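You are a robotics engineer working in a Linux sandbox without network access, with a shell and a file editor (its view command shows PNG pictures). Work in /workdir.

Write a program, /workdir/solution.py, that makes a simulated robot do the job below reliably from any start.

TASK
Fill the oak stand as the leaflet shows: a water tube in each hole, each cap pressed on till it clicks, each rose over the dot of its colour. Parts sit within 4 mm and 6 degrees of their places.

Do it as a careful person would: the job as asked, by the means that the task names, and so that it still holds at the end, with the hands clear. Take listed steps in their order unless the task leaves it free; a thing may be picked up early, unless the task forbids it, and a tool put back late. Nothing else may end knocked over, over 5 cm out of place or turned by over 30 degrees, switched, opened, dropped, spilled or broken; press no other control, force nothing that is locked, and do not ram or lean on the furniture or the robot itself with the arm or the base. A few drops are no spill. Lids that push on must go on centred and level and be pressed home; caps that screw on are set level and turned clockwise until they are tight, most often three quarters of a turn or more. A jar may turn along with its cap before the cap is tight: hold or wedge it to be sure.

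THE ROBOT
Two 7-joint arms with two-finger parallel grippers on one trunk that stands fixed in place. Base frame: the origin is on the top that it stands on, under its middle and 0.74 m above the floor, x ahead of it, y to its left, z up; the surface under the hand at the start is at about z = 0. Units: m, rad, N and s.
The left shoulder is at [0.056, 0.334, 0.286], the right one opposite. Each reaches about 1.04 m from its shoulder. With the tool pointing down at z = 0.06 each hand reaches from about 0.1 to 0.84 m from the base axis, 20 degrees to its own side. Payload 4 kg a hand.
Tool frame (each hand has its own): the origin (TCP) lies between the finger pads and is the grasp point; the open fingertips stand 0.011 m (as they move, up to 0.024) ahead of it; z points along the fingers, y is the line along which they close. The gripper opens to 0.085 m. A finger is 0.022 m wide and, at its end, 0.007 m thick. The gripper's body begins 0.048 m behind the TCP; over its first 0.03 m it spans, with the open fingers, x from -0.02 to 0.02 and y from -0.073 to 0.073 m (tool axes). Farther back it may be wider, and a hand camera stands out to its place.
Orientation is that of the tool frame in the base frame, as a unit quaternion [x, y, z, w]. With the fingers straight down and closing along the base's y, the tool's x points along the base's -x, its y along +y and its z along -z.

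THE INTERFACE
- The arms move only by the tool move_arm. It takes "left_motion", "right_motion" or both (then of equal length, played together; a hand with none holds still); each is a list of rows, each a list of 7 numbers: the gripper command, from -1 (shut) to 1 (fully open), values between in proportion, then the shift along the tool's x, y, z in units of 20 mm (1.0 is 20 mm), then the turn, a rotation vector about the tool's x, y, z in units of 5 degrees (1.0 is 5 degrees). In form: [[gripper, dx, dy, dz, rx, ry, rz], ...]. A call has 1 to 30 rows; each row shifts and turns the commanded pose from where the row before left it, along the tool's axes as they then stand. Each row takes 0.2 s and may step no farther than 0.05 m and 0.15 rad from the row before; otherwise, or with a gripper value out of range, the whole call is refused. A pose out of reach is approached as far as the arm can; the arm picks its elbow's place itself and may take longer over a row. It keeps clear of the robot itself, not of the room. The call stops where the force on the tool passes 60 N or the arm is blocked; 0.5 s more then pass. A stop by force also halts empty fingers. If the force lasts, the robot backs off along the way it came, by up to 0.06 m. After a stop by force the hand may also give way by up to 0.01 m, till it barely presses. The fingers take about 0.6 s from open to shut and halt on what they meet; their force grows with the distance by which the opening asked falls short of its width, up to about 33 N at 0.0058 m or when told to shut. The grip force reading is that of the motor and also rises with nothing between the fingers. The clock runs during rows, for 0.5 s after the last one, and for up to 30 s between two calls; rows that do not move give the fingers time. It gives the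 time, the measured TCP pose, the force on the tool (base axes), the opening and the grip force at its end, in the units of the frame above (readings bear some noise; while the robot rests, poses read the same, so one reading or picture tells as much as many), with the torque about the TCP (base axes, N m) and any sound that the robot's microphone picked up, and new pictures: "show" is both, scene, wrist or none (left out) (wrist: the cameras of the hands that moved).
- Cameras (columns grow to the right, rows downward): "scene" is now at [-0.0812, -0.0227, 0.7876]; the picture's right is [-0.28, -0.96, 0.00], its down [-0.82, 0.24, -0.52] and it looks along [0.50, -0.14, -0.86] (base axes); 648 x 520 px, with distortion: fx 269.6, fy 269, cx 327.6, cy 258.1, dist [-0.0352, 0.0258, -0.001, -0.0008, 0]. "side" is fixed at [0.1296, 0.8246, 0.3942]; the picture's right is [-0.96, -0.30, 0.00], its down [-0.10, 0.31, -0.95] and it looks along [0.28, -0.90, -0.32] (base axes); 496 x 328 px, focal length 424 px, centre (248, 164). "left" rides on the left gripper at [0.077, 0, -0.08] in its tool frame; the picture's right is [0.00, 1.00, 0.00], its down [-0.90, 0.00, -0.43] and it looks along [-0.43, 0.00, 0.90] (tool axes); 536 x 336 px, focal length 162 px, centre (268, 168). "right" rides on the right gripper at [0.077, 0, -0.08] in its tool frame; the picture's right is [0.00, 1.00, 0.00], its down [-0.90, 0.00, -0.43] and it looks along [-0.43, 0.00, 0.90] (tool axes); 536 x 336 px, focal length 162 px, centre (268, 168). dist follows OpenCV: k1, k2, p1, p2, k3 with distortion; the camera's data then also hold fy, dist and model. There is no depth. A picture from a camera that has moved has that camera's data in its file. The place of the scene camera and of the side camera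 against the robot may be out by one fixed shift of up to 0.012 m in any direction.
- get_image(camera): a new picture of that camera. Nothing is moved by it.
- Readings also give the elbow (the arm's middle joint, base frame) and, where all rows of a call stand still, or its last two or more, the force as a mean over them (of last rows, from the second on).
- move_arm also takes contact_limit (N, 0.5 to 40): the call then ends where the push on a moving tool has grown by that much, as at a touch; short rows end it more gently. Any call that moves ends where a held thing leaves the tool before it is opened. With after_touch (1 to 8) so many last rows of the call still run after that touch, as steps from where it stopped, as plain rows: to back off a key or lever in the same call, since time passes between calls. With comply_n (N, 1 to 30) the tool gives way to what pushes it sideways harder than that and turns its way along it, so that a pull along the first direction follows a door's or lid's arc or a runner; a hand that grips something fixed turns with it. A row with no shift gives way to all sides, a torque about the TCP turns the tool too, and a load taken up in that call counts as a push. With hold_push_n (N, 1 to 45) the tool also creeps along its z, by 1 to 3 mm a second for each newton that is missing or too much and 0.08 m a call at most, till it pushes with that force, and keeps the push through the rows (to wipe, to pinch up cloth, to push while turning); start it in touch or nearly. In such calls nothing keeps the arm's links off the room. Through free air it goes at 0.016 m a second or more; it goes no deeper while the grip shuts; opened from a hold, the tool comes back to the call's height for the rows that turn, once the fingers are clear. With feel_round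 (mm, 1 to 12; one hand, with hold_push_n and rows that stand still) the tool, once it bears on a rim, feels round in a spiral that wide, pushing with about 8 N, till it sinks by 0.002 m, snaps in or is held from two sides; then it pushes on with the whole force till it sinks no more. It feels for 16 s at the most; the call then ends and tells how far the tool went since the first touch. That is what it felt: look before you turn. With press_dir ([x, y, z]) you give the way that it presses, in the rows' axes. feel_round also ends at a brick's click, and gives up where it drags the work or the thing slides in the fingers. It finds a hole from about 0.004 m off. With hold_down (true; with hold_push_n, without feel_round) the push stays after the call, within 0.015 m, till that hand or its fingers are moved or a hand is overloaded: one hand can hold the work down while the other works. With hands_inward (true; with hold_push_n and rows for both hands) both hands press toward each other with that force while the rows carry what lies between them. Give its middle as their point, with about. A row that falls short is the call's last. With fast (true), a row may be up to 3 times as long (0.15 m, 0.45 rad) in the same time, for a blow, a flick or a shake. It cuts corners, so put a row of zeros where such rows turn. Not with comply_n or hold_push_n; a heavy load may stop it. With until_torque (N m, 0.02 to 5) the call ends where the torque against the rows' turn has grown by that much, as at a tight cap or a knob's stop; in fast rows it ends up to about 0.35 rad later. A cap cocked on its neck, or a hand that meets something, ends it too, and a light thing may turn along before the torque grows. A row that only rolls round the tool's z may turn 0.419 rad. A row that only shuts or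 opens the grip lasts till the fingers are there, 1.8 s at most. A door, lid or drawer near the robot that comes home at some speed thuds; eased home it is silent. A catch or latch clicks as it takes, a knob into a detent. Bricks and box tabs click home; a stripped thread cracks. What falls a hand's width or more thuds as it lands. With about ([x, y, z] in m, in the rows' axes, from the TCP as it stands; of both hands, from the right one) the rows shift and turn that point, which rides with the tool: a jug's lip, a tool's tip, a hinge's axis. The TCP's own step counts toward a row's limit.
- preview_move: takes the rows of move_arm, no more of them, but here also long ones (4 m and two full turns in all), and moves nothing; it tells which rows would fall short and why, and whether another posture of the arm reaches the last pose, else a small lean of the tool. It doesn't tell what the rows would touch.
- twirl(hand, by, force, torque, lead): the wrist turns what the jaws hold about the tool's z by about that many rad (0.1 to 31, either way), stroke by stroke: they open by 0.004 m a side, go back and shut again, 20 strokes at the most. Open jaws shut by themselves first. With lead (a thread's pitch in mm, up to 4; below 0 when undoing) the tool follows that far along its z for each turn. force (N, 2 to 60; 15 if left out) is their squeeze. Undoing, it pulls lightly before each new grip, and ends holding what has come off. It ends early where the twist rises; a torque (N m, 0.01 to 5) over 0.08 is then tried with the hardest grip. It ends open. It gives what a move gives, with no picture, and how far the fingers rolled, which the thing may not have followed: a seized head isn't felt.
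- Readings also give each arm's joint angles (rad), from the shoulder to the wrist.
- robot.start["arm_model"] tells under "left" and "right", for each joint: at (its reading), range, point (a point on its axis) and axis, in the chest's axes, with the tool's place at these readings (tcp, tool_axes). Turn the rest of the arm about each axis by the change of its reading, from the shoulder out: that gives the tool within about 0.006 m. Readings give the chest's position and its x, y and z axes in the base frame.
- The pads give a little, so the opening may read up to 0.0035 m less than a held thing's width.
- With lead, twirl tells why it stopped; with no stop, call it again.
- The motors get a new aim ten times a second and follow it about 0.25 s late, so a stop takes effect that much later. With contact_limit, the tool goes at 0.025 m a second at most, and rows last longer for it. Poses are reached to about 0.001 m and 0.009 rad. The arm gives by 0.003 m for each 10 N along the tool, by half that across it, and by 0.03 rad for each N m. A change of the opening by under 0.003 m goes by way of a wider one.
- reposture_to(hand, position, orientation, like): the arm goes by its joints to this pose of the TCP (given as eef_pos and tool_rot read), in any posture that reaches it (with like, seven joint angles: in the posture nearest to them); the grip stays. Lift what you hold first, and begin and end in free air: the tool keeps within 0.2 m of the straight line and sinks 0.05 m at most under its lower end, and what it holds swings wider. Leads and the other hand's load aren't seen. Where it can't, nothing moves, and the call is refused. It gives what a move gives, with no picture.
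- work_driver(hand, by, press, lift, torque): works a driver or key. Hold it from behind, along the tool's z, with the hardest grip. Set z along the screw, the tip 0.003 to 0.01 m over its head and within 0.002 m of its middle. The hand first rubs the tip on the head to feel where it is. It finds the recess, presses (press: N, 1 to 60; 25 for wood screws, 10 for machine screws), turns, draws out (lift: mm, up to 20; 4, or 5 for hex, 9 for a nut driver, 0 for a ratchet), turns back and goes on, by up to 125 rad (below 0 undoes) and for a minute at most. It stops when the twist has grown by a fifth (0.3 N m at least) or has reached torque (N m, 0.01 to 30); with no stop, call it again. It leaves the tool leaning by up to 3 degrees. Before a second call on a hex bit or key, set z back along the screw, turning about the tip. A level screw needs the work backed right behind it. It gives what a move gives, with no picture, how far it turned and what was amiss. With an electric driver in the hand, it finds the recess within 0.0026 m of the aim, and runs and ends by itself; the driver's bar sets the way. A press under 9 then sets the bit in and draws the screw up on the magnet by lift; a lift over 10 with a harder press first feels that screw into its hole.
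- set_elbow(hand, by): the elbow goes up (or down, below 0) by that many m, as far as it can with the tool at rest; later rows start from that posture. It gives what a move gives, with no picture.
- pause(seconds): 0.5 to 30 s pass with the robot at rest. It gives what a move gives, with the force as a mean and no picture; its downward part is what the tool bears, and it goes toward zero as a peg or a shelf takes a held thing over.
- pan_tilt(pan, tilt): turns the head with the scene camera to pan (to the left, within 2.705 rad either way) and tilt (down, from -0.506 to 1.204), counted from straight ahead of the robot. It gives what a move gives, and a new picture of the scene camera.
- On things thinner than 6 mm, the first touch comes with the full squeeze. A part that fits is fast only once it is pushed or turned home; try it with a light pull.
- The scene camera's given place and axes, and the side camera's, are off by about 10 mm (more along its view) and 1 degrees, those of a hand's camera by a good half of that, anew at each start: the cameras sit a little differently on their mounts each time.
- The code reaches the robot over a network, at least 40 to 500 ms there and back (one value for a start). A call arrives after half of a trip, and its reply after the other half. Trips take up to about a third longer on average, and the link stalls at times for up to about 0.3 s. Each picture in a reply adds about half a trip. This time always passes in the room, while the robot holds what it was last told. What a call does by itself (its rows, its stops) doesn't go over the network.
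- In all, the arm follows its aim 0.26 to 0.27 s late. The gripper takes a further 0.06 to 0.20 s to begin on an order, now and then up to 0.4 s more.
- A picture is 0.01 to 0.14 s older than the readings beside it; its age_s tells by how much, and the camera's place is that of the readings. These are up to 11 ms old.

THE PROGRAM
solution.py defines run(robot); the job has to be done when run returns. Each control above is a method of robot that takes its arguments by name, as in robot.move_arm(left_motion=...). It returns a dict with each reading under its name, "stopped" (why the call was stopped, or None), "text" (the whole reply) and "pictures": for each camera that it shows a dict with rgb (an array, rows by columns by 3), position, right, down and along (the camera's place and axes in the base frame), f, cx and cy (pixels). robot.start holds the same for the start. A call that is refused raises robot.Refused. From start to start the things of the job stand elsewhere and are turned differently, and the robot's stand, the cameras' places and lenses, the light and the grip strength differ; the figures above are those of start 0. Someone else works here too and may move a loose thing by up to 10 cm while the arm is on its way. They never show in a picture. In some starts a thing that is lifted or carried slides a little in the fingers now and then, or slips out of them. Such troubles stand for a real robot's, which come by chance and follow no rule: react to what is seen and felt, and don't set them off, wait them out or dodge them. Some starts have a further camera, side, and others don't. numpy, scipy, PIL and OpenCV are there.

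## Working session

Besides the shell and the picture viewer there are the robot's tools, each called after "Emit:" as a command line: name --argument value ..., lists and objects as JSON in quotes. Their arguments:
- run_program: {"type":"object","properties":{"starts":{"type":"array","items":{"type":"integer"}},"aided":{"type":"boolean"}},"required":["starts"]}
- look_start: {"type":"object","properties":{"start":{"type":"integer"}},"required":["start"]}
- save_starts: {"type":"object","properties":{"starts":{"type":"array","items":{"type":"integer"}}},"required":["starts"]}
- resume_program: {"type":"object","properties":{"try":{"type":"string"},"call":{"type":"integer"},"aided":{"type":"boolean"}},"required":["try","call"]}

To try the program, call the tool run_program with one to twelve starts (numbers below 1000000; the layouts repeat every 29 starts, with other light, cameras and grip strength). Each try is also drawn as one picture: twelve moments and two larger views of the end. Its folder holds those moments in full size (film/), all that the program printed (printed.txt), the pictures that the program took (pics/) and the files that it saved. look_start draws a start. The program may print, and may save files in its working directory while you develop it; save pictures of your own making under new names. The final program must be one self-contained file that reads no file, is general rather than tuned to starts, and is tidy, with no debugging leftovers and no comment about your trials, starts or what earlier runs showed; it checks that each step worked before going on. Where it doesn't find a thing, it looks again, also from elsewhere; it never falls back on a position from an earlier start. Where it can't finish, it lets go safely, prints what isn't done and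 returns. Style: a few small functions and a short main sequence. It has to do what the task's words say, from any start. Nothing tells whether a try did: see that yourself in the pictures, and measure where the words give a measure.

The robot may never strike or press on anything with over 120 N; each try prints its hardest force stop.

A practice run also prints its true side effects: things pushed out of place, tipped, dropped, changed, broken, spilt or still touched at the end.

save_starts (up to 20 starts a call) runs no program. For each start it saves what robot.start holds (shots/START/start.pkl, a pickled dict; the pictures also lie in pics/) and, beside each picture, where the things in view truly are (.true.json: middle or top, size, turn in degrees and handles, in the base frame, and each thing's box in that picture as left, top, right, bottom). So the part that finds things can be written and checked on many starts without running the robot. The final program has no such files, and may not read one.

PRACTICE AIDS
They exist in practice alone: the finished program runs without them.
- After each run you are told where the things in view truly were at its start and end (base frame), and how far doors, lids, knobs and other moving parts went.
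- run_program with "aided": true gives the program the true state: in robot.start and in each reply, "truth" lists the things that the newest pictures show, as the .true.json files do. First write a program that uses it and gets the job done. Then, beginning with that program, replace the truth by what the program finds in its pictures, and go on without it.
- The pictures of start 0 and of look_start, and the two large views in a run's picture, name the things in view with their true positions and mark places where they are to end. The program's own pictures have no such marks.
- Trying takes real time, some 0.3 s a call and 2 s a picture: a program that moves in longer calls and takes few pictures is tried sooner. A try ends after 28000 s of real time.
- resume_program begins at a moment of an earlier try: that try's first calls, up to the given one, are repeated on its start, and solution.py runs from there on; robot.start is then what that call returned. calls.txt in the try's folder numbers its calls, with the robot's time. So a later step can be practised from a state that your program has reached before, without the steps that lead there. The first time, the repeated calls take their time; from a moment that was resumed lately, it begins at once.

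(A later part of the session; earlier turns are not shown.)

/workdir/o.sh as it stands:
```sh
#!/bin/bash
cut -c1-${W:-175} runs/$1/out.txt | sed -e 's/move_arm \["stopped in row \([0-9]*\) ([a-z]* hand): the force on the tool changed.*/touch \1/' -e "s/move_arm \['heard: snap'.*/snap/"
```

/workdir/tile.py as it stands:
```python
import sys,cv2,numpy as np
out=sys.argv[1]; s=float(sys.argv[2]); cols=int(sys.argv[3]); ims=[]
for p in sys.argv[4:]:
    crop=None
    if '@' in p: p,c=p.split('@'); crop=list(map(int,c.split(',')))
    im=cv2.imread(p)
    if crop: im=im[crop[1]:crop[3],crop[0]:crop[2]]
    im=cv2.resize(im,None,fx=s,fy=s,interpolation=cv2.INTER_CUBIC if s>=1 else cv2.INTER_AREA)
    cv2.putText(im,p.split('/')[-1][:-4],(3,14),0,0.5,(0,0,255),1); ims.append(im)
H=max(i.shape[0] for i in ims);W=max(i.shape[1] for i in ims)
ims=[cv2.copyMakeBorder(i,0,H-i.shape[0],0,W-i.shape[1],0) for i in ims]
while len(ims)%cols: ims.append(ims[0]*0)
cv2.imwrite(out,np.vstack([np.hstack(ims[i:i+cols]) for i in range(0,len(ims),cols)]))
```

```bash
cd /workdir; cp old/main_057.py solution.py; W=200 ./o.sh 061_start409
```

```text
2     . touch 3
3     grip 39.5 2.6
8 == released tcp [  8.4 -12.2 186.4] cap [ 0.2  0.4 90. ] 0 rose [ -0.8  -1.6 110. ] 1 tube [ 0.2  0.4 52. ] 0
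10   seated cap [-0.   1.3 -1.1] [0.92 0.89] err [-1.1 -0.7 -1.6] true tilt 0
11 == checked tcp [  8.4 -12.2 186.4] cap [ 0.2  0.4 90. ] 0 rose [ -0.8  -1.6 110. ] 1 tube [ 0.2  0.4 52. ] 0
14 == TIPPED tcp [  7.5 -12.1 187.3] cap [-0.8 -3.6 90. ] 3 rose [ -2.8  -5.6 110. ] 4 tube [ 0.2 -1.6 52. ] 3
16   seated cap [-1.7 -2.7 -0.9] [0.9  0.89] err [-1.7 -0.3 -1.4] true tilt 3
19     grip 36.0 8.4
25     . touch 3
26     grip 39.5 2.9
32   seated cap [ 0.8  1.3 -1.2] [0.9  0.93] err [-1.3 -0.6 -1.7] true tilt 0
33 == checked tcp [  7.6 -12.1 187.3] cap [ 1.2  0.4 90. ] 0 rose [  0.2  -1.6 110. ] 2 tube [ 1.2  0.4 52. ] 0
36 == TIPPED tcp [  7.4 -11.7 187. ] cap [ 4.2 -1.6 90. ] 4 rose [  6.2  -2.6 110. ] 4 tube [ 1.2 -0.6 52. ] 4
38   seated cap [ 3.9  0.  -0.9] [0.92 0.89] err [-1.4  0.1 -1.4] true tilt 4
41     grip 36.0 8.7
45     . touch 3
46     grip 39.5 3.6
52   seated cap [-1.7 -0.3 -1.1] [0.92 0.93] err [-1.7 -1.1 -1.6] true tilt 0
53 == checked tcp [  8.4 -12.4 189.8] cap [-0.8 -0.6 90. ] 0 rose [ -0.8  -2.6 110. ] 2 tube [-0.8 -0.6 52. ] 0
56 == TIPPED tcp [  7.9 -12.9 190.1] cap [-1.8 -3.6 90. ] 3 rose [ -2.8  -6.6 110. ] 4 tube [-0.8 -1.6 52. ] 3
58   seated cap [-2.2 -3.3 -0.9] [0.92 0.93] err [-1.  -0.9 -1.4] true tilt 3
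61     grip 36.0 8.6
64     . touch 4
65     grip 39.5 2.9
71   seated cap [ 0.4  0.9 -1.1] [0.92 0.93] err [-1.6 -0.9 -1.6] true tilt 0
72 == checked tcp [  8.6 -11.7 190.4] cap [ 1.2  0.4 90. ] 0 rose [  1.2  -1.6 110. ] 2 tube [ 1.2  0.4 52. ] 0
75 == TIPPED tcp [  8.4 -11.3 190.8] cap [ 2.2  1.4 90. ] 3 rose [  4.2   1.4 110. ] 3 tube [ 0.2  0.4 52. ] 3
77   seated cap [ 2.   2.5 -1. ] [0.9  0.96] err [-1.2 -0.5 -1.5] true tilt 3
80     grip 36.0 8.5
85     . touch 4
86     grip 39.5 3.0
92   seated cap [-1.2 -1.  -1. ] [0.92 0.93] err [-1.2 -0.9 -1.5] true tilt 0
93 == checked tcp [  8.1 -12.7 190.8] cap [-0.8 -1.6 90. ] 0 rose [  0.2  -2.6 110. ] 1 tube [-0.8 -1.6 52. ] 0
95 == risen tcp [  7.6 -12.9 241.2] cap [-0.8 -1.6 90. ] 0 rose [  0.2  -2.6 110. ] 1 tube [-0.8 -1.6 52. ] 0
```

```bash
cd /workdir; ls runs | tail -5; cmp main.py solution.py; cmp old/main_057.py solution.py; sed -n 1176,1230p main.py
```

```text
057_start432
058_start409
059_start409
060_start409
061_start409
main.py solution.py differ: byte 47237, line 943
    return is_in()


def set_in(arm, kind, hole, hold):
    """Sets the carried part in, lets go and checks that it stays."""
    cell = arm.cell
    for turn, least in ((0, 0.5), (30, 0.45), (-30, 0.4), (15, 0.3), (-15, 0.2)):
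        eyes = observers(arm, kind, hold, turn)
        hold, mouth = line_up(arm, kind, hole, hold, eyes, least)
        if mouth is not None:
            if push_in(arm, kind, hold, mouth) and (kind is not ROSE or is_seated(cell, kind, hole, looks(eyes[-1:]))):
                break
            arm.shift(Z * (mouth[2, 3] + HOVER - put(arm.pose, hold[:3, 3])[2]), 0.01)
    else:
        raise Setback(f'the {kind.name} did not go in')
    release(arm, kind, hole, hold)
    if kind is ROSE:
        straighten(arm, hole, hold, eyes)
    arm.shift(Z * 0.05)
    if not is_seated(cell, kind, hole, looks(eyes)):
        raise Setback(f'the {kind.name} is not clearly seen in its place')


def release(arm, kind, hole, hold):
    """Stands the part upright in the middle of its hole and lets go; a rose gently, as a jolt would tip its tube."""
    seat = arm.cell.seat(kind, hole)
    upright = aligned(arm.pose @ hold, pose(Z * (put(arm.pose, hold[:3, 3])[2] - seat[2, 3])) @ seat)
    arm.go(upright @ inv(hold), 0.004)
    arm.settle(put(hold, Z * kind.grip), put(upright, Z * kind.grip))
    if kind is ROSE:
        arm.shift(Z * (seat[2, 3] - 0.002 - upright[2, 3]), 0.001, contact_limit=1)
        for _ in range(4):
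            arm.set_opening(arm.opening + 0.0035)
    arm.set_opening(kind.opening + LEEWAY)
    arm.load = []


def straighten(arm, hole, hold, eyes):
    """Takes a rose whose tube has sunk to one side between the open fingers and stands it up again, until it stays."""
    for allowed in np.linspace(0.002, 0.0035, 8):
        cap, shares = seated_pose(arm.cell, CAP, hole, looks(eyes))
        off = (middle(CAP, cap) - middle(CAP, arm.cell.seat(CAP, hole))) * [1, 1, 0]
        if shares.min() < 0.4 or norm(off) < allowed:
            break
        to_head = unit(off) * min(2.5 * norm(off), 0.012)
        arm.shift(to_head, 0.004)
        arm.set_opening(ROSE.opening)
        arm.set_opening(head_grip(arm.cell, hole))
        arm.shift(Z * 0.002 - to_head, 0.004)
        release(arm, ROSE, hole, hold)


def is_seated(cell, kind, hole, views):
    """Whether one of the views shows the part in its place; a cap is darker than the tube under it."""
    for view in views:
```

```bash
cd /workdir; cp main.py solution.py; cp main.py old/main_062.py; python3 -c "import solution; print('ok')"
```

```text
ok
```

Emit:
run_program --starts '[497,498,499,500,501,502,503,504,505,506]'

```text
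start 497: the program ran to its end; ended at 1004 s after 597 calls; force stops 0; side effects: none; picture: runs/062_start497/film.png
truly, at the start (base frame, m): water tube middle [0.18, 0.289, 0.045], turned -85.0 degrees; single rose middle [0.389, -0.398, 0.027], turned -83.0 degrees; water tube middle [0.186, 0.233, 0.045], turned -85.0 degrees; single rose middle [0.363, -0.172, 0.026], turned -76.0 degrees; water tube middle [0.191, 0.177, 0.045], turned -85.0 degrees; single rose middle [0.397, -0.471, 0.027], turned -82.0 degrees; water tube middle [0.239, 0.266, 0.045], turned -85.0 degrees; single rose middle [0.373, -0.252, 0.027], turned -85.0 degrees; water tube middle [0.244, 0.21, 0.045], turned -85.0 degrees; single rose middle [0.381, -0.324, 0.029], turned -80.0 degrees; pierced cap middle [0.403, -0.063, 0.007], turned -80.0 degrees; pierced cap middle [0.137, -0.054, 0.007], turned -17.0 degrees; pierced cap middle [0.345, -0.085, 0.007], turned 125.0 degrees; pierced cap middle [0.302, 0.056, 0.01], turned -5.0 degrees; pierced cap middle [0.357, 0.303, 0.007], turned -44.0 degrees; leaflet middle [0.577, 0.13, 0.133], turned -90.0 degrees
truly, at the end (base frame, m): water tube middle [0.215, 0.064, 0.052], turned -23.0 degrees; single rose middle [0.215, 0.064, 0.111], turned 48.0 degrees; water tube middle [0.215, -0.079, 0.052], turned -38.0 degrees; single rose middle [0.215, -0.006, 0.11], turned 6.0 degrees; water tube middle [0.216, -0.224, 0.052], turned -68.0 degrees; single rose middle [0.217, -0.077, 0.11], turned 26.0 degrees; water tube middle [0.215, -0.007, 0.052], turned -39.0 degrees; single rose middle [0.215, -0.153, 0.11], turned 53.0 degrees; water tube middle [0.216, -0.151, 0.052], turned -90.0 degrees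; single rose middle [0.218, -0.225, 0.111], turned -6.0 degrees; pierced cap middle [0.215, -0.151, 0.09], turned -84.0 degrees; pierced cap middle [0.215, -0.079, 0.09], turned -28.0 degrees; pierced cap middle [0.216, -0.224, 0.09], turned 124.0 degrees; pierced cap middle [0.215, -0.007, 0.09], turned 35.0 degrees; pierced cap middle [0.215, 0.064, 0.09], turned -89.0 degrees; stem rest middle [0.388, -0.324, 0.018], turned -83.0 degrees
hole 4: the cap is not where it was seen

start 498: the program ran to its end; ended at 909 s after 583 calls; force stops 0; side effects: none; picture: runs/062_start498/film.png
truly, at the start (base frame, m): water tube middle [0.182, 0.351, 0.045], turned -74.0 degrees; single rose middle [0.405, -0.332, 0.027], turned -109.0 degrees; water tube middle [0.197, 0.297, 0.045], turned -74.0 degrees; single rose middle [0.478, -0.117, 0.026], turned -102.0 degrees; water tube middle [0.213, 0.243, 0.045], turned -74.0 degrees; single rose middle [0.38, -0.402, 0.027], turned -108.0 degrees; water tube middle [0.244, 0.34, 0.045], turned -74.0 degrees; single rose middle [0.452, -0.193, 0.027], turned -110.0 degrees; water tube middle [0.259, 0.286, 0.045], turned -74.0 degrees; single rose middle [0.429, -0.262, 0.029], turned -106.0 degrees; pierced cap middle [0.351, 0.375, 0.007], turned 2.0 degrees; pierced cap middle [0.49, 0.179, 0.009], turned 145.0 degrees; pierced cap middle [0.477, 0.006, 0.007], turned 74.0 degrees; pierced cap middle [0.454, 0.071, 0.011], turned -112.0 degrees; pierced cap middle [0.402, 0.29, 0.007], turned -65.0 degrees; leaflet middle [0.619, 0.18, 0.133], turned -90.0 degrees
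truly, at the end (base frame, m): water tube middle [0.265, 0.114, 0.052], turned -24.0 degrees; single rose middle [0.266, 0.115, 0.111], turned 49.0 degrees; water tube middle [0.265, -0.03, 0.052], turned -23.0 degrees; single rose middle [0.267, 0.042, 0.11], turned 6.0 degrees; water tube middle [0.265, -0.174, 0.052], turned -70.0 degrees; single rose middle [0.266, -0.031, 0.11], turned 23.0 degrees; water tube middle [0.265, 0.042, 0.052], turned -24.0 degrees; single rose middle [0.264, -0.103, 0.11], turned 56.0 degrees; water tube middle [0.265, -0.102, 0.052], turned -71.0 degrees; single rose middle [0.269, -0.176, 0.11], turned -10.0 degrees; pierced cap middle [0.265, 0.115, 0.09], turned 79.0 degrees; pierced cap middle [0.265, -0.03, 0.09], turned 146.0 degrees; pierced cap middle [0.265, -0.174, 0.09], turned 68.0 degrees; pierced cap middle [0.265, -0.102, 0.09], turned -114.0 degrees; pierced cap middle [0.265, 0.042, 0.09], turned -112.0 degrees; tube block middle [0.223, 0.301, 0.015], turned -73.0 degrees

start 499: the program ran to its end; ended at 1009 s after 648 calls; force stops 0; side effects: none; picture: runs/062_start499/film.png
truly, at the start (base frame, m): water tube middle [0.26, 0.251, 0.045], turned -85.0 degrees; single rose middle [0.417, -0.439, 0.027], turned -109.0 degrees; water tube middle [0.265, 0.195, 0.045], turned -85.0 degrees; single rose middle [0.49, -0.224, 0.026], turned -102.0 degrees; water tube middle [0.269, 0.139, 0.045], turned -85.0 degrees; single rose middle [0.393, -0.509, 0.027], turned -107.0 degrees; water tube middle [0.318, 0.228, 0.045], turned -85.0 degrees; single rose middle [0.465, -0.3, 0.027], turned -110.0 degrees; water tube middle [0.323, 0.172, 0.045], turned -85.0 degrees;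 single rose middle [0.441, -0.368, 0.029], turned -105.0 degrees; pierced cap middle [0.128, 0.079, 0.007], turned -63.0 degrees; pierced cap middle [0.097, 0.183, 0.007], turned -63.0 degrees; pierced cap middle [0.419, 0.034, 0.007], turned 91.0 degrees; pierced cap middle [0.388, 0.174, 0.007], turned 171.0 degrees; pierced cap middle [0.323, 0.324, 0.007], turned 42.0 degrees; leaflet middle [0.56, 0.069, 0.133], turned -89.0 degrees
truly, at the end (base frame, m): water tube middle [0.215, 0.014, 0.052], turned -56.0 degrees; single rose middle [0.216, 0.015, 0.111], turned 42.0 degrees; water tube middle [0.215, -0.13, 0.052], turned -86.0 degrees; single rose middle [0.216, -0.056, 0.11], turned 5.0 degrees; water tube middle [0.216, -0.274, 0.052], turned -90.0 degrees; single rose middle [0.215, -0.129, 0.11], turned 24.0 degrees; water tube middle [0.214, -0.057, 0.052], turned -90.0 degrees; single rose middle [0.216, -0.203, 0.11], turned 49.0 degrees; water tube middle [0.216, -0.202, 0.052], turned -101.0 degrees; single rose middle [0.218, -0.276, 0.111], turned -21.0 degrees; pierced cap middle [0.216, -0.274, 0.09], turned -71.0 degrees; pierced cap middle [0.214, -0.057, 0.09], turned 11.0 degrees; pierced cap middle [0.216, -0.202, 0.09], turned 68.0 degrees; pierced cap middle [0.215, -0.13, 0.09], turned 167.0 degrees; pierced cap middle [0.215, 0.014, 0.09], turned -3.0 degrees; stem rest middle [0.446, -0.374, 0.018], turned -109.0 degrees
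hole 4: the cap did not come up

start 500: the program ran to its end; ended at 926 s after 591 calls; force stops 0; side effects: none; picture: runs/062_start500/film.png
truly, at the start (base frame, m): water tube middle [0.176, 0.286, 0.045], turned -57.0 degrees; single rose middle [0.47, -0.444, 0.027], turned -88.0 degrees; water tube middle [0.206, 0.239, 0.045], turned -57.0 degrees; single rose middle [0.461, -0.217, 0.026], turned -81.0 degrees; water tube middle [0.236, 0.192, 0.045], turned -57.0 degrees; single rose middle [0.472, -0.518, 0.027], turned -86.0 degrees; water tube middle [0.238, 0.293, 0.045], turned -57.0 degrees; single rose middle [0.465, -0.297, 0.027], turned -89.0 degrees; water tube middle [0.268, 0.245, 0.045], turned -57.0 degrees; single rose middle [0.467, -0.37, 0.029], turned -84.0 degrees; pierced cap middle [0.467, -0.09, 0.007], turned -177.0 degrees; pierced cap middle [0.316, -0.023, 0.007], turned 73.0 degrees; pierced cap middle [0.421, -0.113, 0.007], turned 20.0 degrees; pierced cap middle [0.392, 0.142, 0.009], turned 0.0 degrees; pierced cap middle [0.398, 0.244, 0.007], turned 50.0 degrees; leaflet middle [0.617, 0.107, 0.133], turned -88.0 degrees
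truly, at the end (base frame, m): water tube middle [0.265, -0.059, 0.052], turned -44.0 degrees; single rose middle [0.264, 0.014, 0.111], turned 42.0 degrees; water tube middle [0.264, -0.202, 0.052], turned -45.0 degrees; single rose middle [0.267, -0.058, 0.11], turned -3.0 degrees; water tube middle [0.264, -0.273, 0.052], turned -45.0 degrees; single rose middle [0.268, -0.13, 0.11], turned 25.0 degrees; water tube middle [0.265, 0.015, 0.052], turned 20.0 degrees; single rose middle [0.264, -0.204, 0.11], turned 39.0 degrees; water tube middle [0.266, -0.129, 0.052], turned -58.0 degrees; single rose middle [0.267, -0.276, 0.11], turned -28.0 degrees; pierced cap middle [0.264, -0.203, 0.09], turned 158.0 degrees; pierced cap middle [0.266, -0.13, 0.09], turned 66.0 degrees; pierced cap middle [0.264, -0.274, 0.09], turned 21.0 degrees; pierced cap middle [0.265, -0.059, 0.09], turned 1.0 degrees; pierced cap middle [0.265, 0.015, 0.09], turned 51.0 degrees; stem rest middle [0.474, -0.369, 0.018], turned -88.0 degrees

start 501: the program ran to its end; ended at 1433 s after 700 calls; force stops 0; side effects: none; picture: runs/062_start501/film.png
truly, at the start (base frame, m): water tube middle [0.175, 0.329, 0.045], turned -96.0 degrees; single rose middle [0.343, -0.382, 0.027], turned -95.0 degrees; water tube middle [0.169, 0.274, 0.045], turned -96.0 degrees; single rose middle [0.364, -0.157, 0.026], turned -88.0 degrees; water tube middle [0.164, 0.218, 0.045], turned -96.0 degrees; single rose middle [0.336, -0.456, 0.027], turned -94.0 degrees; water tube middle [0.228, 0.296, 0.045], turned -96.0 degrees; single rose middle [0.357, -0.237, 0.027], turned -97.0 degrees; water tube middle [0.222, 0.24, 0.045], turned -96.0 degrees; single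 rose middle [0.35, -0.309, 0.029], turned -92.0 degrees; pierced cap middle [0.012, 0.138, 0.007], turned 14.0 degrees; pierced cap middle [0.324, 0.245, 0.007], turned 130.0 degrees; pierced cap middle [0.284, 0.186, 0.007], turned -14.0 degrees; pierced cap middle [0.063, 0.401, 0.007], turned -88.0 degrees; pierced cap middle [0.317, 0.299, 0.007], turned -24.0 degrees; leaflet middle [0.467, 0.116, 0.133], turned -90.0 degrees
truly, at the end (base frame, m): water tube middle [0.115, 0.065, 0.052], turned -63.0 degrees; single rose middle [0.115, 0.064, 0.111], turned 39.0 degrees; water tube middle [0.115, -0.079, 0.052], turned -115.0 degrees; single rose middle [0.115, -0.006, 0.11], turned 44.0 degrees; water tube middle [0.116, -0.224, 0.052], turned -68.0 degrees; single rose middle [0.115, -0.079, 0.11], turned 40.0 degrees; water tube middle [0.115, -0.008, 0.052], turned -81.0 degrees; single rose middle [0.116, -0.151, 0.11], turned 65.0 degrees; water tube middle [0.115, -0.151, 0.052], turned -45.0 degrees; single rose middle [0.119, -0.223, 0.111], turned 34.0 degrees; pierced cap middle [0.116, -0.224, 0.09], turned 68.0 degrees; pierced cap middle [0.115, -0.079, 0.09], turned 129.0 degrees; pierced cap middle [0.115, -0.151, 0.09], turned 52.0 degrees; pierced cap middle [0.115, 0.065, 0.09], turned 142.0 degrees; pierced cap middle [0.115, -0.008, 0.09], turned 22.0 degrees; cactus middle [0.49, -0.61, 0.081], turned -90.0 degrees
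hole 2: the rose did not go in
hole 2: no rose was seen

start 502: the program ran to its end; ended at 1037 s after 594 calls; force stops 0; side effects: none; picture: runs/062_start502/film.png
truly, at the start (base frame, m): water tube middle [0.229, 0.291, 0.045], turned -94.0 degrees; single rose middle [0.261, -0.454, 0.027], turned -101.0 degrees; water tube middle [0.225, 0.235, 0.045], turned -94.0 degrees; single rose middle [0.304, -0.232, 0.026], turned -94.0 degrees; water tube middle [0.221, 0.18, 0.045], turned -94.0 degrees; single rose middle [0.246, -0.527, 0.027], turned -100.0 degrees; water tube middle [0.283, 0.259, 0.045], turned -94.0 degrees; single rose middle [0.289, -0.311, 0.027], turned -103.0 degrees; water tube middle [0.279, 0.204, 0.045], turned -94.0 degrees; single rose middle [0.275, -0.382, 0.029], turned -98.0 degrees; pierced cap middle [0.341, 0.215, 0.007], turned 27.0 degrees; pierced cap middle [0.116, -0.022, 0.007], turned 74.0 degrees; pierced cap middle [0.211, 0.025, 0.007], turned 92.0 degrees; pierced cap middle [0.072, 0.167, 0.007], turned -45.0 degrees; pierced cap middle [0.337, -0.143, 0.007], turned -34.0 degrees; leaflet middle [0.52, 0.096, 0.133], turned -88.0 degrees
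truly, at the end (base frame, m): water tube middle [0.166, 0.014, 0.052], turned -81.0 degrees; single rose middle [0.165, 0.014, 0.111], turned 45.0 degrees; water tube middle [0.165, -0.13, 0.052], turned -111.0 degrees; single rose middle [0.165, -0.058, 0.11], turned -4.0 degrees; water tube middle [0.165, -0.274, 0.052], turned -79.0 degrees; single rose middle [0.167, -0.13, 0.11], turned 26.0 degrees; water tube middle [0.165, -0.057, 0.052], turned -95.0 degrees; single rose middle [0.166, -0.203, 0.11], turned 45.0 degrees; water tube middle [0.166, -0.202, 0.052], turned -94.0 degrees; single rose middle [0.168, -0.274, 0.111], turned -9.0 degrees; pierced cap middle [0.166, 0.014, 0.09], turned 20.0 degrees; pierced cap middle [0.166, -0.202, 0.09], turned -108.0 degrees; pierced cap middle [0.165, -0.13, 0.09], turned 92.0 degrees; pierced cap middle [0.165, -0.057, 0.09], turned 23.0 degrees; pierced cap middle [0.165, -0.274, 0.09], turned -22.0 degrees; stem rest middle [0.282, -0.385, 0.018], turned -101.0 degrees

start 503: the program ran to its end; ended at 1313 s after 709 calls; force stops 0; side effects: none; picture: runs/062_start503/film.png
truly, at the start (base frame, m): water tube middle [0.301, 0.273, 0.045], turned -124.0 degrees; single rose middle [0.358, -0.415, 0.027], turned -92.0 degrees; water tube middle [0.269, 0.227, 0.045], turned -124.0 degrees; single rose middle [0.368, -0.188, 0.026], turned -86.0 degrees; water tube middle [0.238, 0.181, 0.045], turned -124.0 degrees; single rose middle [0.355, -0.489, 0.027], turned -91.0 degrees; water tube middle [0.331, 0.218, 0.045], turned -124.0 degrees; single rose middle [0.365, -0.269, 0.027], turned -94.0 degrees; water tube middle [0.3, 0.172, 0.045], turned -124.0 degrees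; single rose middle [0.361, -0.341, 0.029], turned -89.0 degrees; pierced cap middle [0.433, 0.185, 0.007], turned -21.0 degrees; pierced cap middle [0.438, 0.096, 0.007], turned 68.0 degrees; pierced cap middle [0.544, -0.306, 0.007], turned 173.0 degrees; pierced cap middle [0.367, -0.118, 0.007], turned -110.0 degrees; pierced cap middle [0.205, 0.079, 0.008], turned -7.0 degrees; leaflet middle [0.569, 0.08, 0.133], turned -90.0 degrees
truly, at the end (base frame, m): water tube middle [0.215, 0.013, 0.052], turned -123.0 degrees; single rose middle [0.215, 0.013, 0.111], turned 37.0 degrees; water tube middle [0.215, -0.058, 0.052], turned -113.0 degrees; single rose middle [0.217, -0.058, 0.11], turned -2.0 degrees; water tube middle [0.215, -0.202, 0.052], turned -140.0 degrees; single rose middle [0.216, -0.129, 0.11], turned 25.0 degrees; water tube middle [0.215, -0.129, 0.052], turned -156.0 degrees; single rose middle [0.216, -0.204, 0.11], turned 54.0 degrees; water tube middle [0.216, -0.274, 0.052], turned -126.0 degrees; single rose middle [0.218, -0.276, 0.111], turned -20.0 degrees; pierced cap middle [0.215, 0.013, 0.09], turned -28.0 degrees; pierced cap middle [0.216, -0.058, 0.09], turned 68.0 degrees; pierced cap middle [0.215, -0.202, 0.09], turned -146.0 degrees; pierced cap middle [0.215, -0.129, 0.09], turned -66.0 degrees; pierced cap middle [0.216, -0.274, 0.09], turned -113.0 degrees; stem rest middle [0.368, -0.341, 0.018], turned -93.0 degrees
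hole 1: the cap is not where it was seen
hole 3: the cap is not where it was seen
hole 3: the cap is not where it was seen
hole 4: the cap is not where it was seen
hole 4: the cap is not where it was seen

start 504: the program ran to its end; ended at 977 s after 600 calls; force stops 0; side effects: none; picture: runs/062_start504/film.png
truly, at the start (base frame, m): water tube middle [0.313, 0.276, 0.045], turned -91.0 degrees; single rose middle [0.426, -0.421, 0.027], turned -109.0 degrees; water tube middle [0.312, 0.22, 0.045], turned -91.0 degrees; single rose middle [0.501, -0.207, 0.026], turned -102.0 degrees; water tube middle [0.311, 0.164, 0.045], turned -91.0 degrees; single rose middle [0.402, -0.491, 0.027], turned -108.0 degrees; water tube middle [0.368, 0.247, 0.045], turned -91.0 degrees; single rose middle [0.475, -0.283, 0.027], turned -111.0 degrees; water tube middle [0.367, 0.191, 0.045], turned -91.0 degrees; single rose middle [0.451, -0.351, 0.029], turned -106.0 degrees; pierced cap middle [0.474, 0.081, 0.007], turned 162.0 degrees; pierced cap middle [0.192, 0.227, 0.007], turned -87.0 degrees; pierced cap middle [0.187, 0.01, 0.007], turned -36.0 degrees; pierced cap middle [0.47, 0.127, 0.007], turned -82.0 degrees; pierced cap middle [0.436, -0.059, 0.009], turned -46.0 degrees; stem rest middle [0.457, -0.354, 0.018], turned -109.0 degrees
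truly, at the end (base frame, m): water tube middle [0.264, 0.014, 0.052], turned -67.0 degrees; single rose middle [0.264, 0.015, 0.111], turned 39.0 degrees; water tube middle [0.266, -0.129, 0.052], turned -108.0 degrees; single rose middle [0.266, -0.058, 0.11], turned -2.0 degrees; water tube middle [0.266, -0.274, 0.052], turned -112.0 degrees; single rose middle [0.266, -0.129, 0.11], turned 19.0 degrees; water tube middle [0.265, -0.058, 0.052], turned -111.0 degrees; single rose middle [0.265, -0.204, 0.11], turned 44.0 degrees; water tube middle [0.265, -0.203, 0.052], turned -121.0 degrees; single rose middle [0.269, -0.275, 0.111], turned -26.0 degrees; pierced cap middle [0.265, -0.129, 0.09], turned 156.0 degrees; pierced cap middle [0.264, 0.014, 0.09], turned -67.0 degrees; pierced cap middle [0.265, -0.203, 0.09], turned -33.0 degrees; pierced cap middle [0.265, -0.059, 0.09], turned -156.0 degrees; pierced cap middle [0.266, -0.274, 0.09], turned -53.0 degrees; stem rest middle [0.457, -0.354, 0.018], turned -109.0 degrees

start 505: the program ran to its end; ended at 899 s after 563 calls; force stops 0; side effects: none; picture: runs/062_start505/film.png
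truly, at the start (base frame, m): water tube middle [0.207, 0.282, 0.045], turned -76.0 degrees; single rose middle [0.445, -0.44, 0.027], turned -100.0 degrees; water tube middle [0.22, 0.228, 0.045], turned -76.0 degrees; single rose middle [0.484, -0.217, 0.026], turned -93.0 degrees; water tube middle [0.234, 0.174, 0.045], turned -76.0 degrees; single rose middle [0.431, -0.513, 0.027], turned -99.0 degrees; water tube middle [0.268, 0.269, 0.045], turned -76.0 degrees; single rose middle [0.471, -0.296, 0.027], turned -102.0 degrees; water tube middle [0.281, 0.215, 0.045], turned -76.0 degrees; single rose middle [0.458, -0.367, 0.029], turned -97.0 degrees; pierced cap middle [0.388, 0.156, 0.007], turned -23.0 degrees; pierced cap middle [0.432, -0.086, 0.009], turned -129.0 degrees; pierced cap middle [0.414, 0.048, 0.011], turned 34.0 degrees; pierced cap middle [0.361, -0.136, 0.007], turned -159.0 degrees; pierced cap middle [0.336, 0.112, 0.007], turned -15.0 degrees; leaflet middle [0.594, 0.082, 0.133], turned -91.0 degrees
truly, at the end (base frame, m): water tube middle [0.265, 0.014, 0.052], turned -24.0 degrees; single rose middle [0.266, 0.014, 0.111], turned 43.0 degrees; water tube middle [0.265, -0.131, 0.052], turned -68.0 degrees; single rose middle [0.267, -0.057, 0.11], turned 0.0 degrees; water tube middle [0.265, -0.274, 0.052], turned -76.0 degrees; single rose middle [0.267, -0.131, 0.11], turned 25.0 degrees; water tube middle [0.265, -0.058, 0.052], turned -76.0 degrees; single rose middle [0.265, -0.201, 0.11], turned 41.0 degrees; water tube middle [0.265, -0.201, 0.052], turned -90.0 degrees; single rose middle [0.267, -0.276, 0.111], turned -25.0 degrees; pierced cap middle [0.265, 0.014, 0.09], turned -22.0 degrees; pierced cap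 middle [0.265, -0.201, 0.09], turned -124.0 degrees; pierced cap middle [0.265, -0.131, 0.09], turned 32.0 degrees; pierced cap middle [0.265, -0.274, 0.09], turned 141.0 degrees; pierced cap middle [0.265, -0.058, 0.09], turned -22.0 degrees; stem rest middle [0.465, -0.369, 0.018], turned -100.0 degrees

start 506: the program ran to its end; ended at 983 s after 582 calls; force stops 0; side effects: none; picture: runs/062_start506/film.png
truly, at the start (base frame, m): water tube middle [0.338, 0.375, 0.045], turned -64.0 degrees; single rose middle [0.474, -0.351, 0.027], turned -81.0 degrees; water tube middle [0.363, 0.325, 0.045], turned -64.0 degrees; single rose middle [0.441, -0.127, 0.026], turned -75.0 degrees; water tube middle [0.388, 0.275, 0.045], turned -64.0 degrees; single rose middle [0.485, -0.425, 0.027], turned -80.0 degrees; water tube middle [0.401, 0.375, 0.045], turned -64.0 degrees; single rose middle [0.453, -0.206, 0.027], turned -83.0 degrees; water tube middle [0.426, 0.324, 0.045], turned -64.0 degrees; single rose middle [0.463, -0.278, 0.029], turned -78.0 degrees; pierced cap middle [0.421, 0.029, 0.007], turned 108.0 degrees; pierced cap middle [0.216, -0.082, 0.007], turned -86.0 degrees; pierced cap middle [0.183, 0.149, 0.007], turned 119.0 degrees; pierced cap middle [0.398, 0.203, 0.011], turned 123.0 degrees; pierced cap middle [0.443, 0.215, 0.011], turned 1.0 degrees; leaflet middle [0.594, 0.218, 0.133], turned -92.0 degrees
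truly, at the end (base frame, m): water tube middle [0.264, 0.115, 0.052], turned -19.0 degrees; single rose middle [0.262, 0.116, 0.111], turned 51.0 degrees; water tube middle [0.265, -0.03, 0.052], turned -112.0 degrees; single rose middle [0.267, 0.041, 0.11], turned 3.0 degrees; water tube middle [0.265, -0.174, 0.052], turned -108.0 degrees; single rose middle [0.268, -0.028, 0.11], turned 26.0 degrees; water tube middle [0.265, 0.041, 0.052], turned -123.0 degrees; single rose middle [0.265, -0.102, 0.11], turned 52.0 degrees; water tube middle [0.265, -0.101, 0.052], turned -110.0 degrees; single rose middle [0.268, -0.176, 0.111], turned -5.0 degrees; pierced cap middle [0.265, -0.101, 0.09], turned 114.0 degrees; pierced cap middle [0.265, -0.174, 0.09], turned -82.0 degrees; pierced cap middle [0.265, -0.03, 0.09], turned 113.0 degrees; pierced cap middle [0.265, 0.041, 0.09], turned 135.0 degrees; pierced cap middle [0.263, 0.115, 0.09], turned 2.0 degrees; tube block middle [0.388, 0.337, 0.015], turned -64.0 degrees
hole 2: the cap is not where it was seen
```

```bash
cd /workdir; cmp main.py solution.py && cmp solution.py runs/062_start497/solution.py && echo "solution is the tested file"; python3 tile.py v/b.png 2.2 4 $(for s in 497 498 499 500 501 502 503 504 505 506; do f=$(ls runs/062_start$s/film/11_*.png); cp $f v/end_$s.png; echo v/end_$s.png@200,200,420,340; done); ls runs/062_start501/pics | grep png | tail -75 | tr '\n' ' '
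```

```text
solution is the tested file
436_left.png 442_right.png 445_right.png 456_right.png 457_left.png 465_left.png 475_right.png 476_left.png 478_right.png 479_left.png 484_right.png 487_right.png 500_right.png 501_left.png 504_right.png 505_left.png 508_right.png 509_left.png 512_right.png 513_left.png 517_right.png 518_left.png 533_left.png 538_right.png 543_left.png 546_left.png 549_left.png 554_right.png 557_right.png 561_right.png 566_left.png 569_left.png 572_left.png 578_right.png 581_right.png 584_right.png 587_right.png 590_right.png 593_right.png 605_right.png 606_left.png 611_left.png 619_right.png 620_left.png 622_right.png 623_left.png 629_right.png 632_right.png 643_right.png 644_left.png 650_left.png 659_right.png 660_left.png 663_right.png 664_left.png 669_right.png 672_right.png 682_right.png 683_left.png 687_left.png 697_right.png 698_left.png 713_right.png 714_left.png 716_right.png 717_left.png 722_right.png 725_right.png 737_right.png 738_left.png 745_left.png 753_right.png 754_left.png 756_right.png 757_left.png 
```

View /workdir/v/b.png

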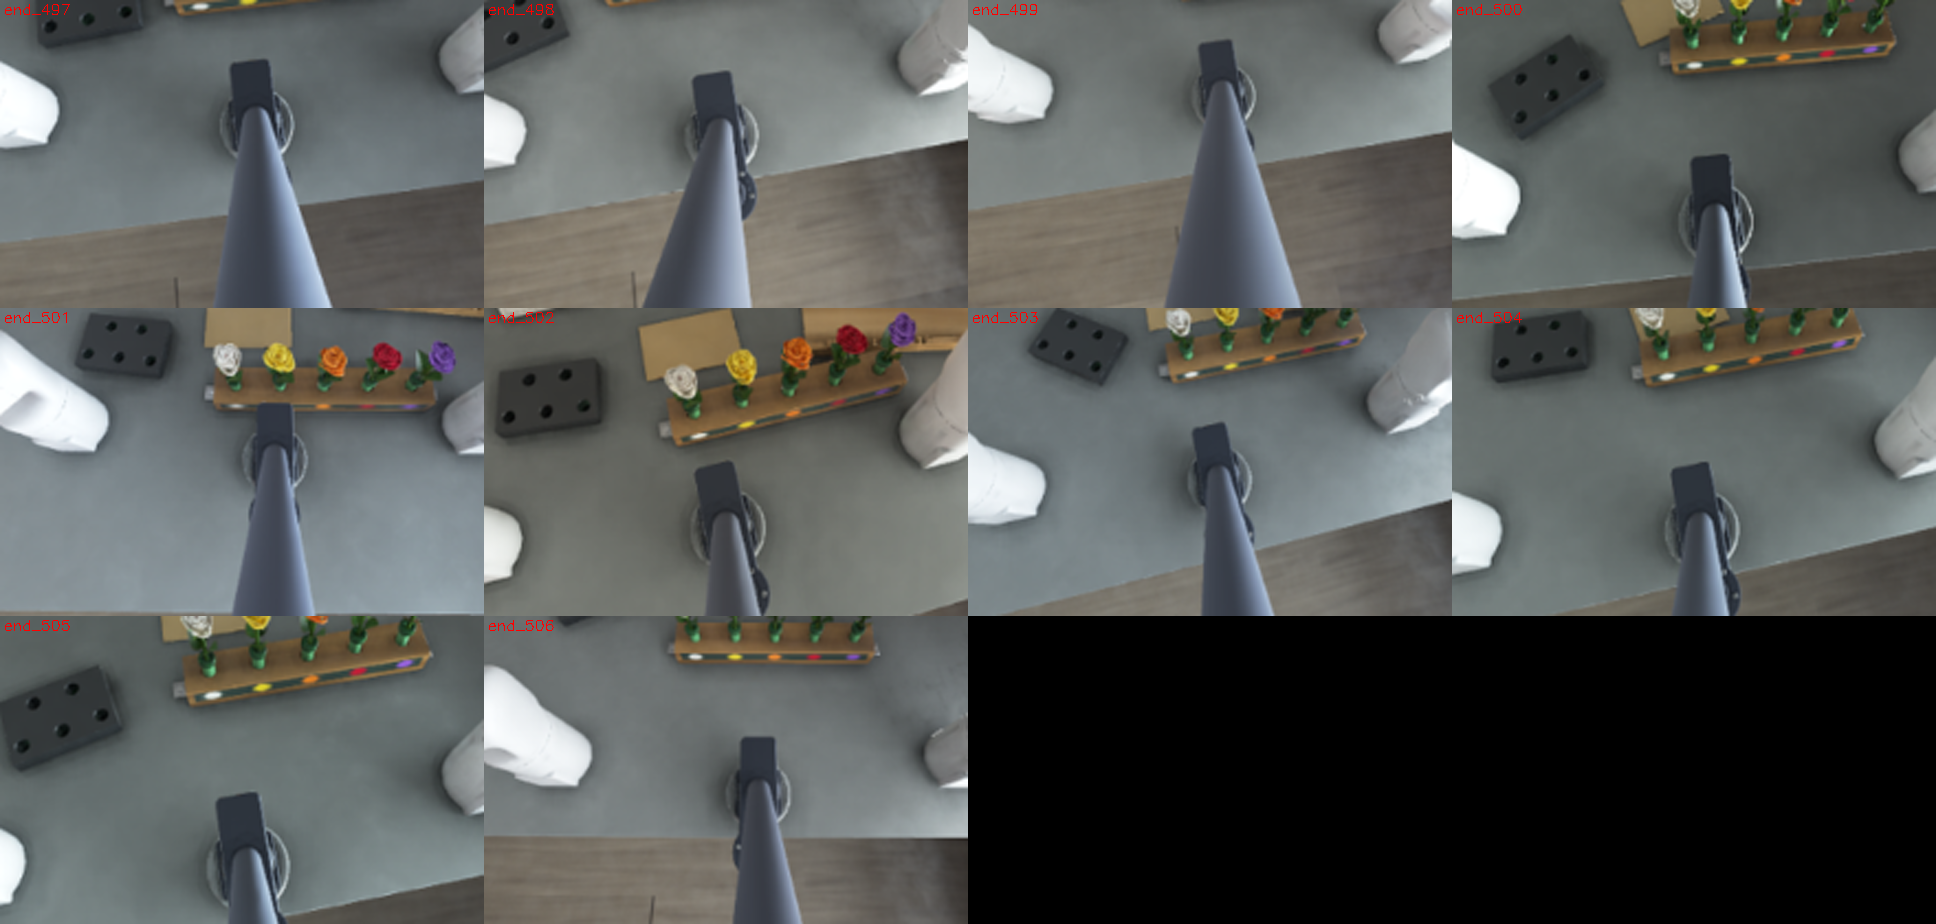

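View /workdir/runs/062_start501/film.png

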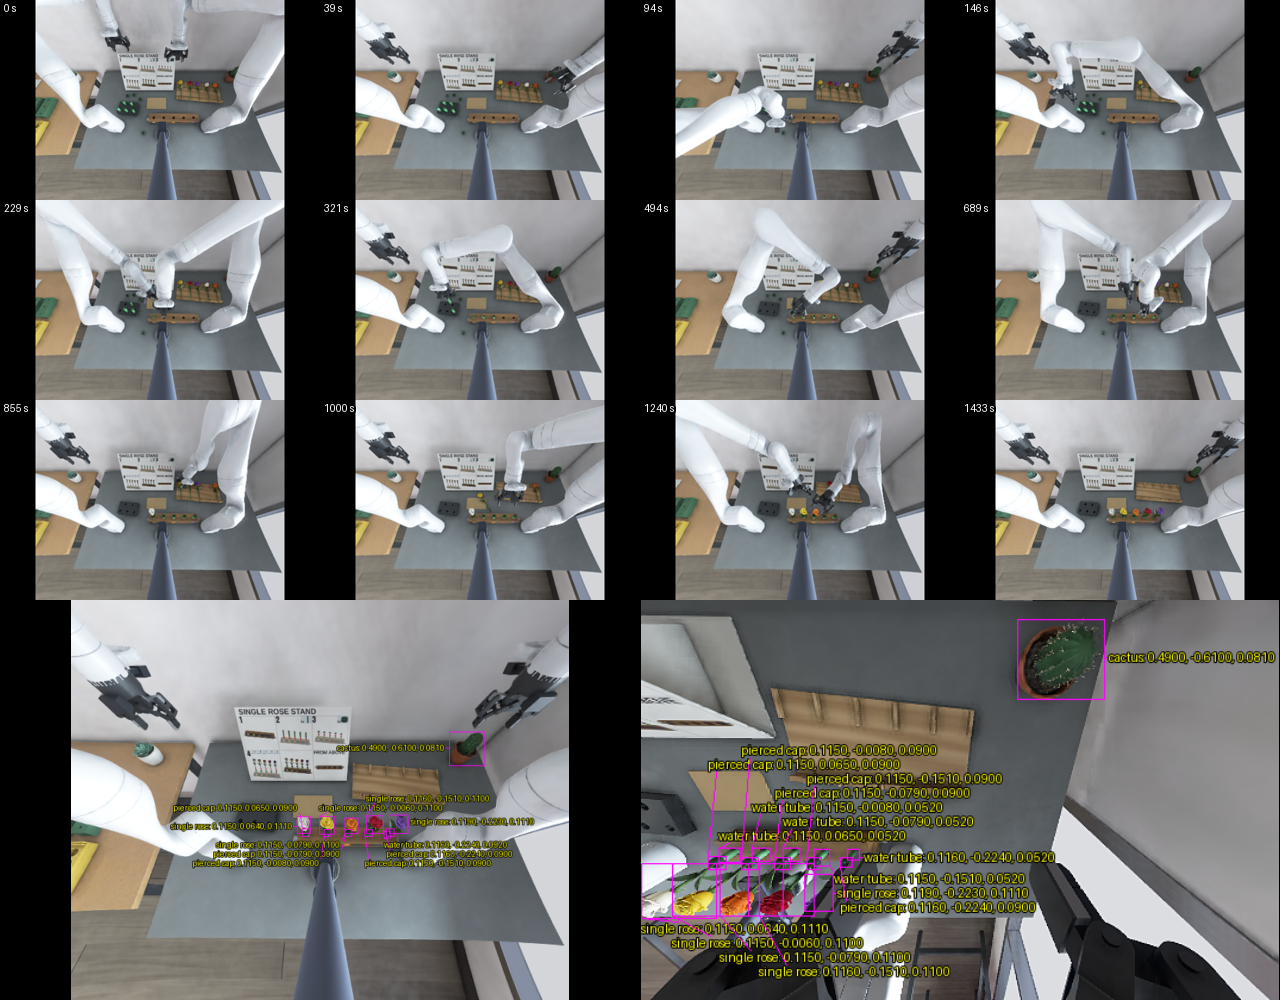

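```bash
cd /workdir; python3 tile.py v/b.png 1.7 4 $(for s in 497 498 499 500 501 502 503 504 505 506; do echo v/end_$s.png@190,120,470,270; done)
```

```text
(no output)
```

View /workdir/v/b.png

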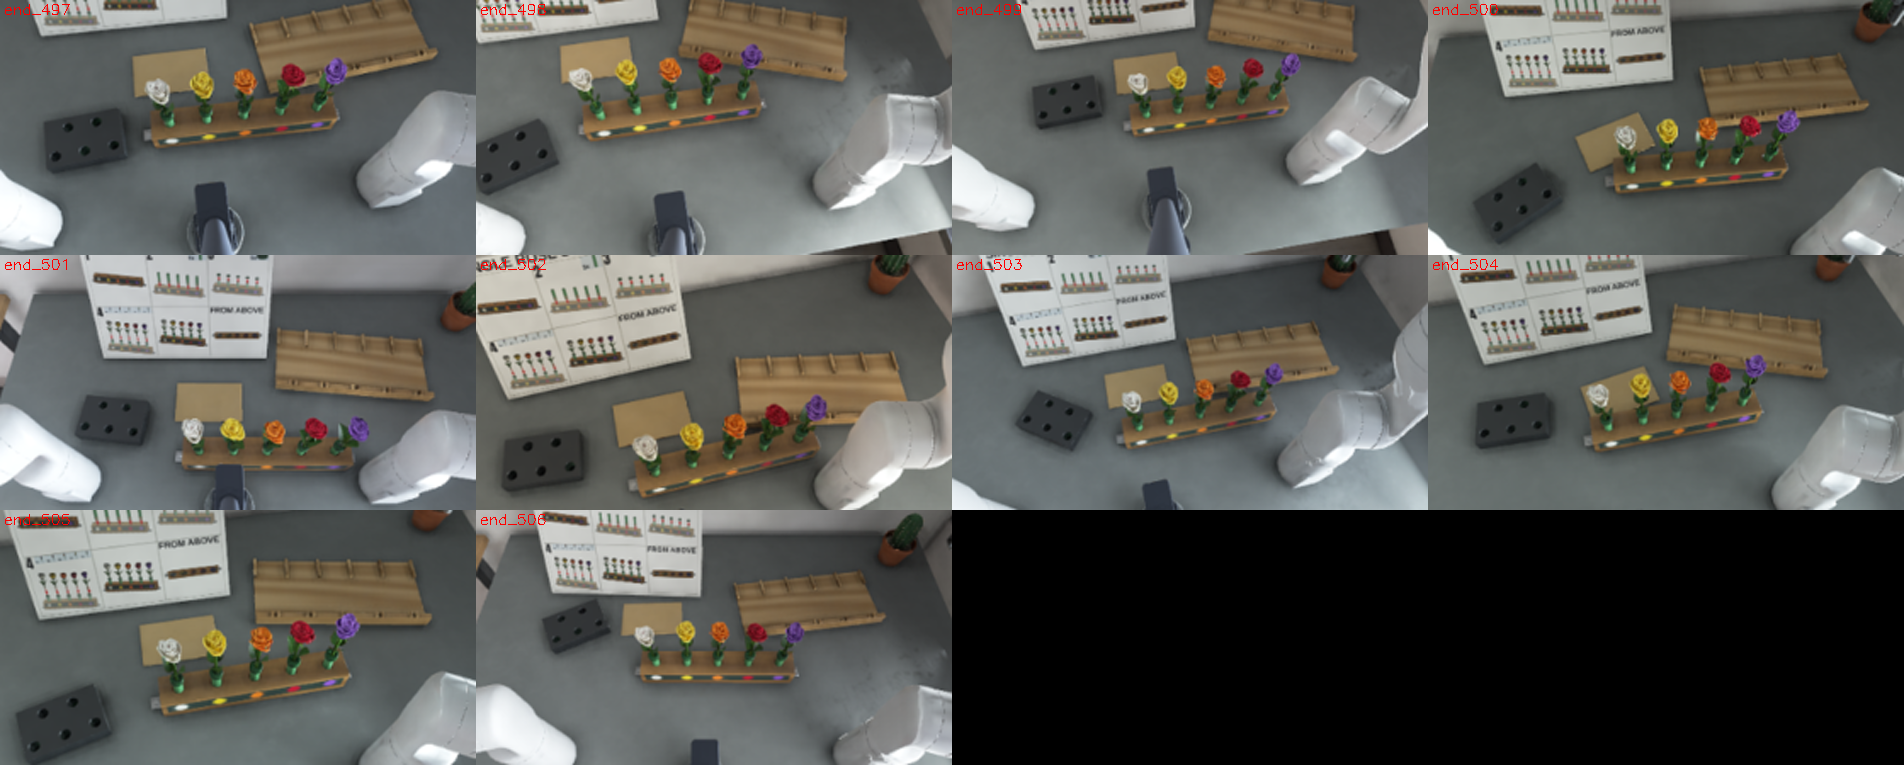

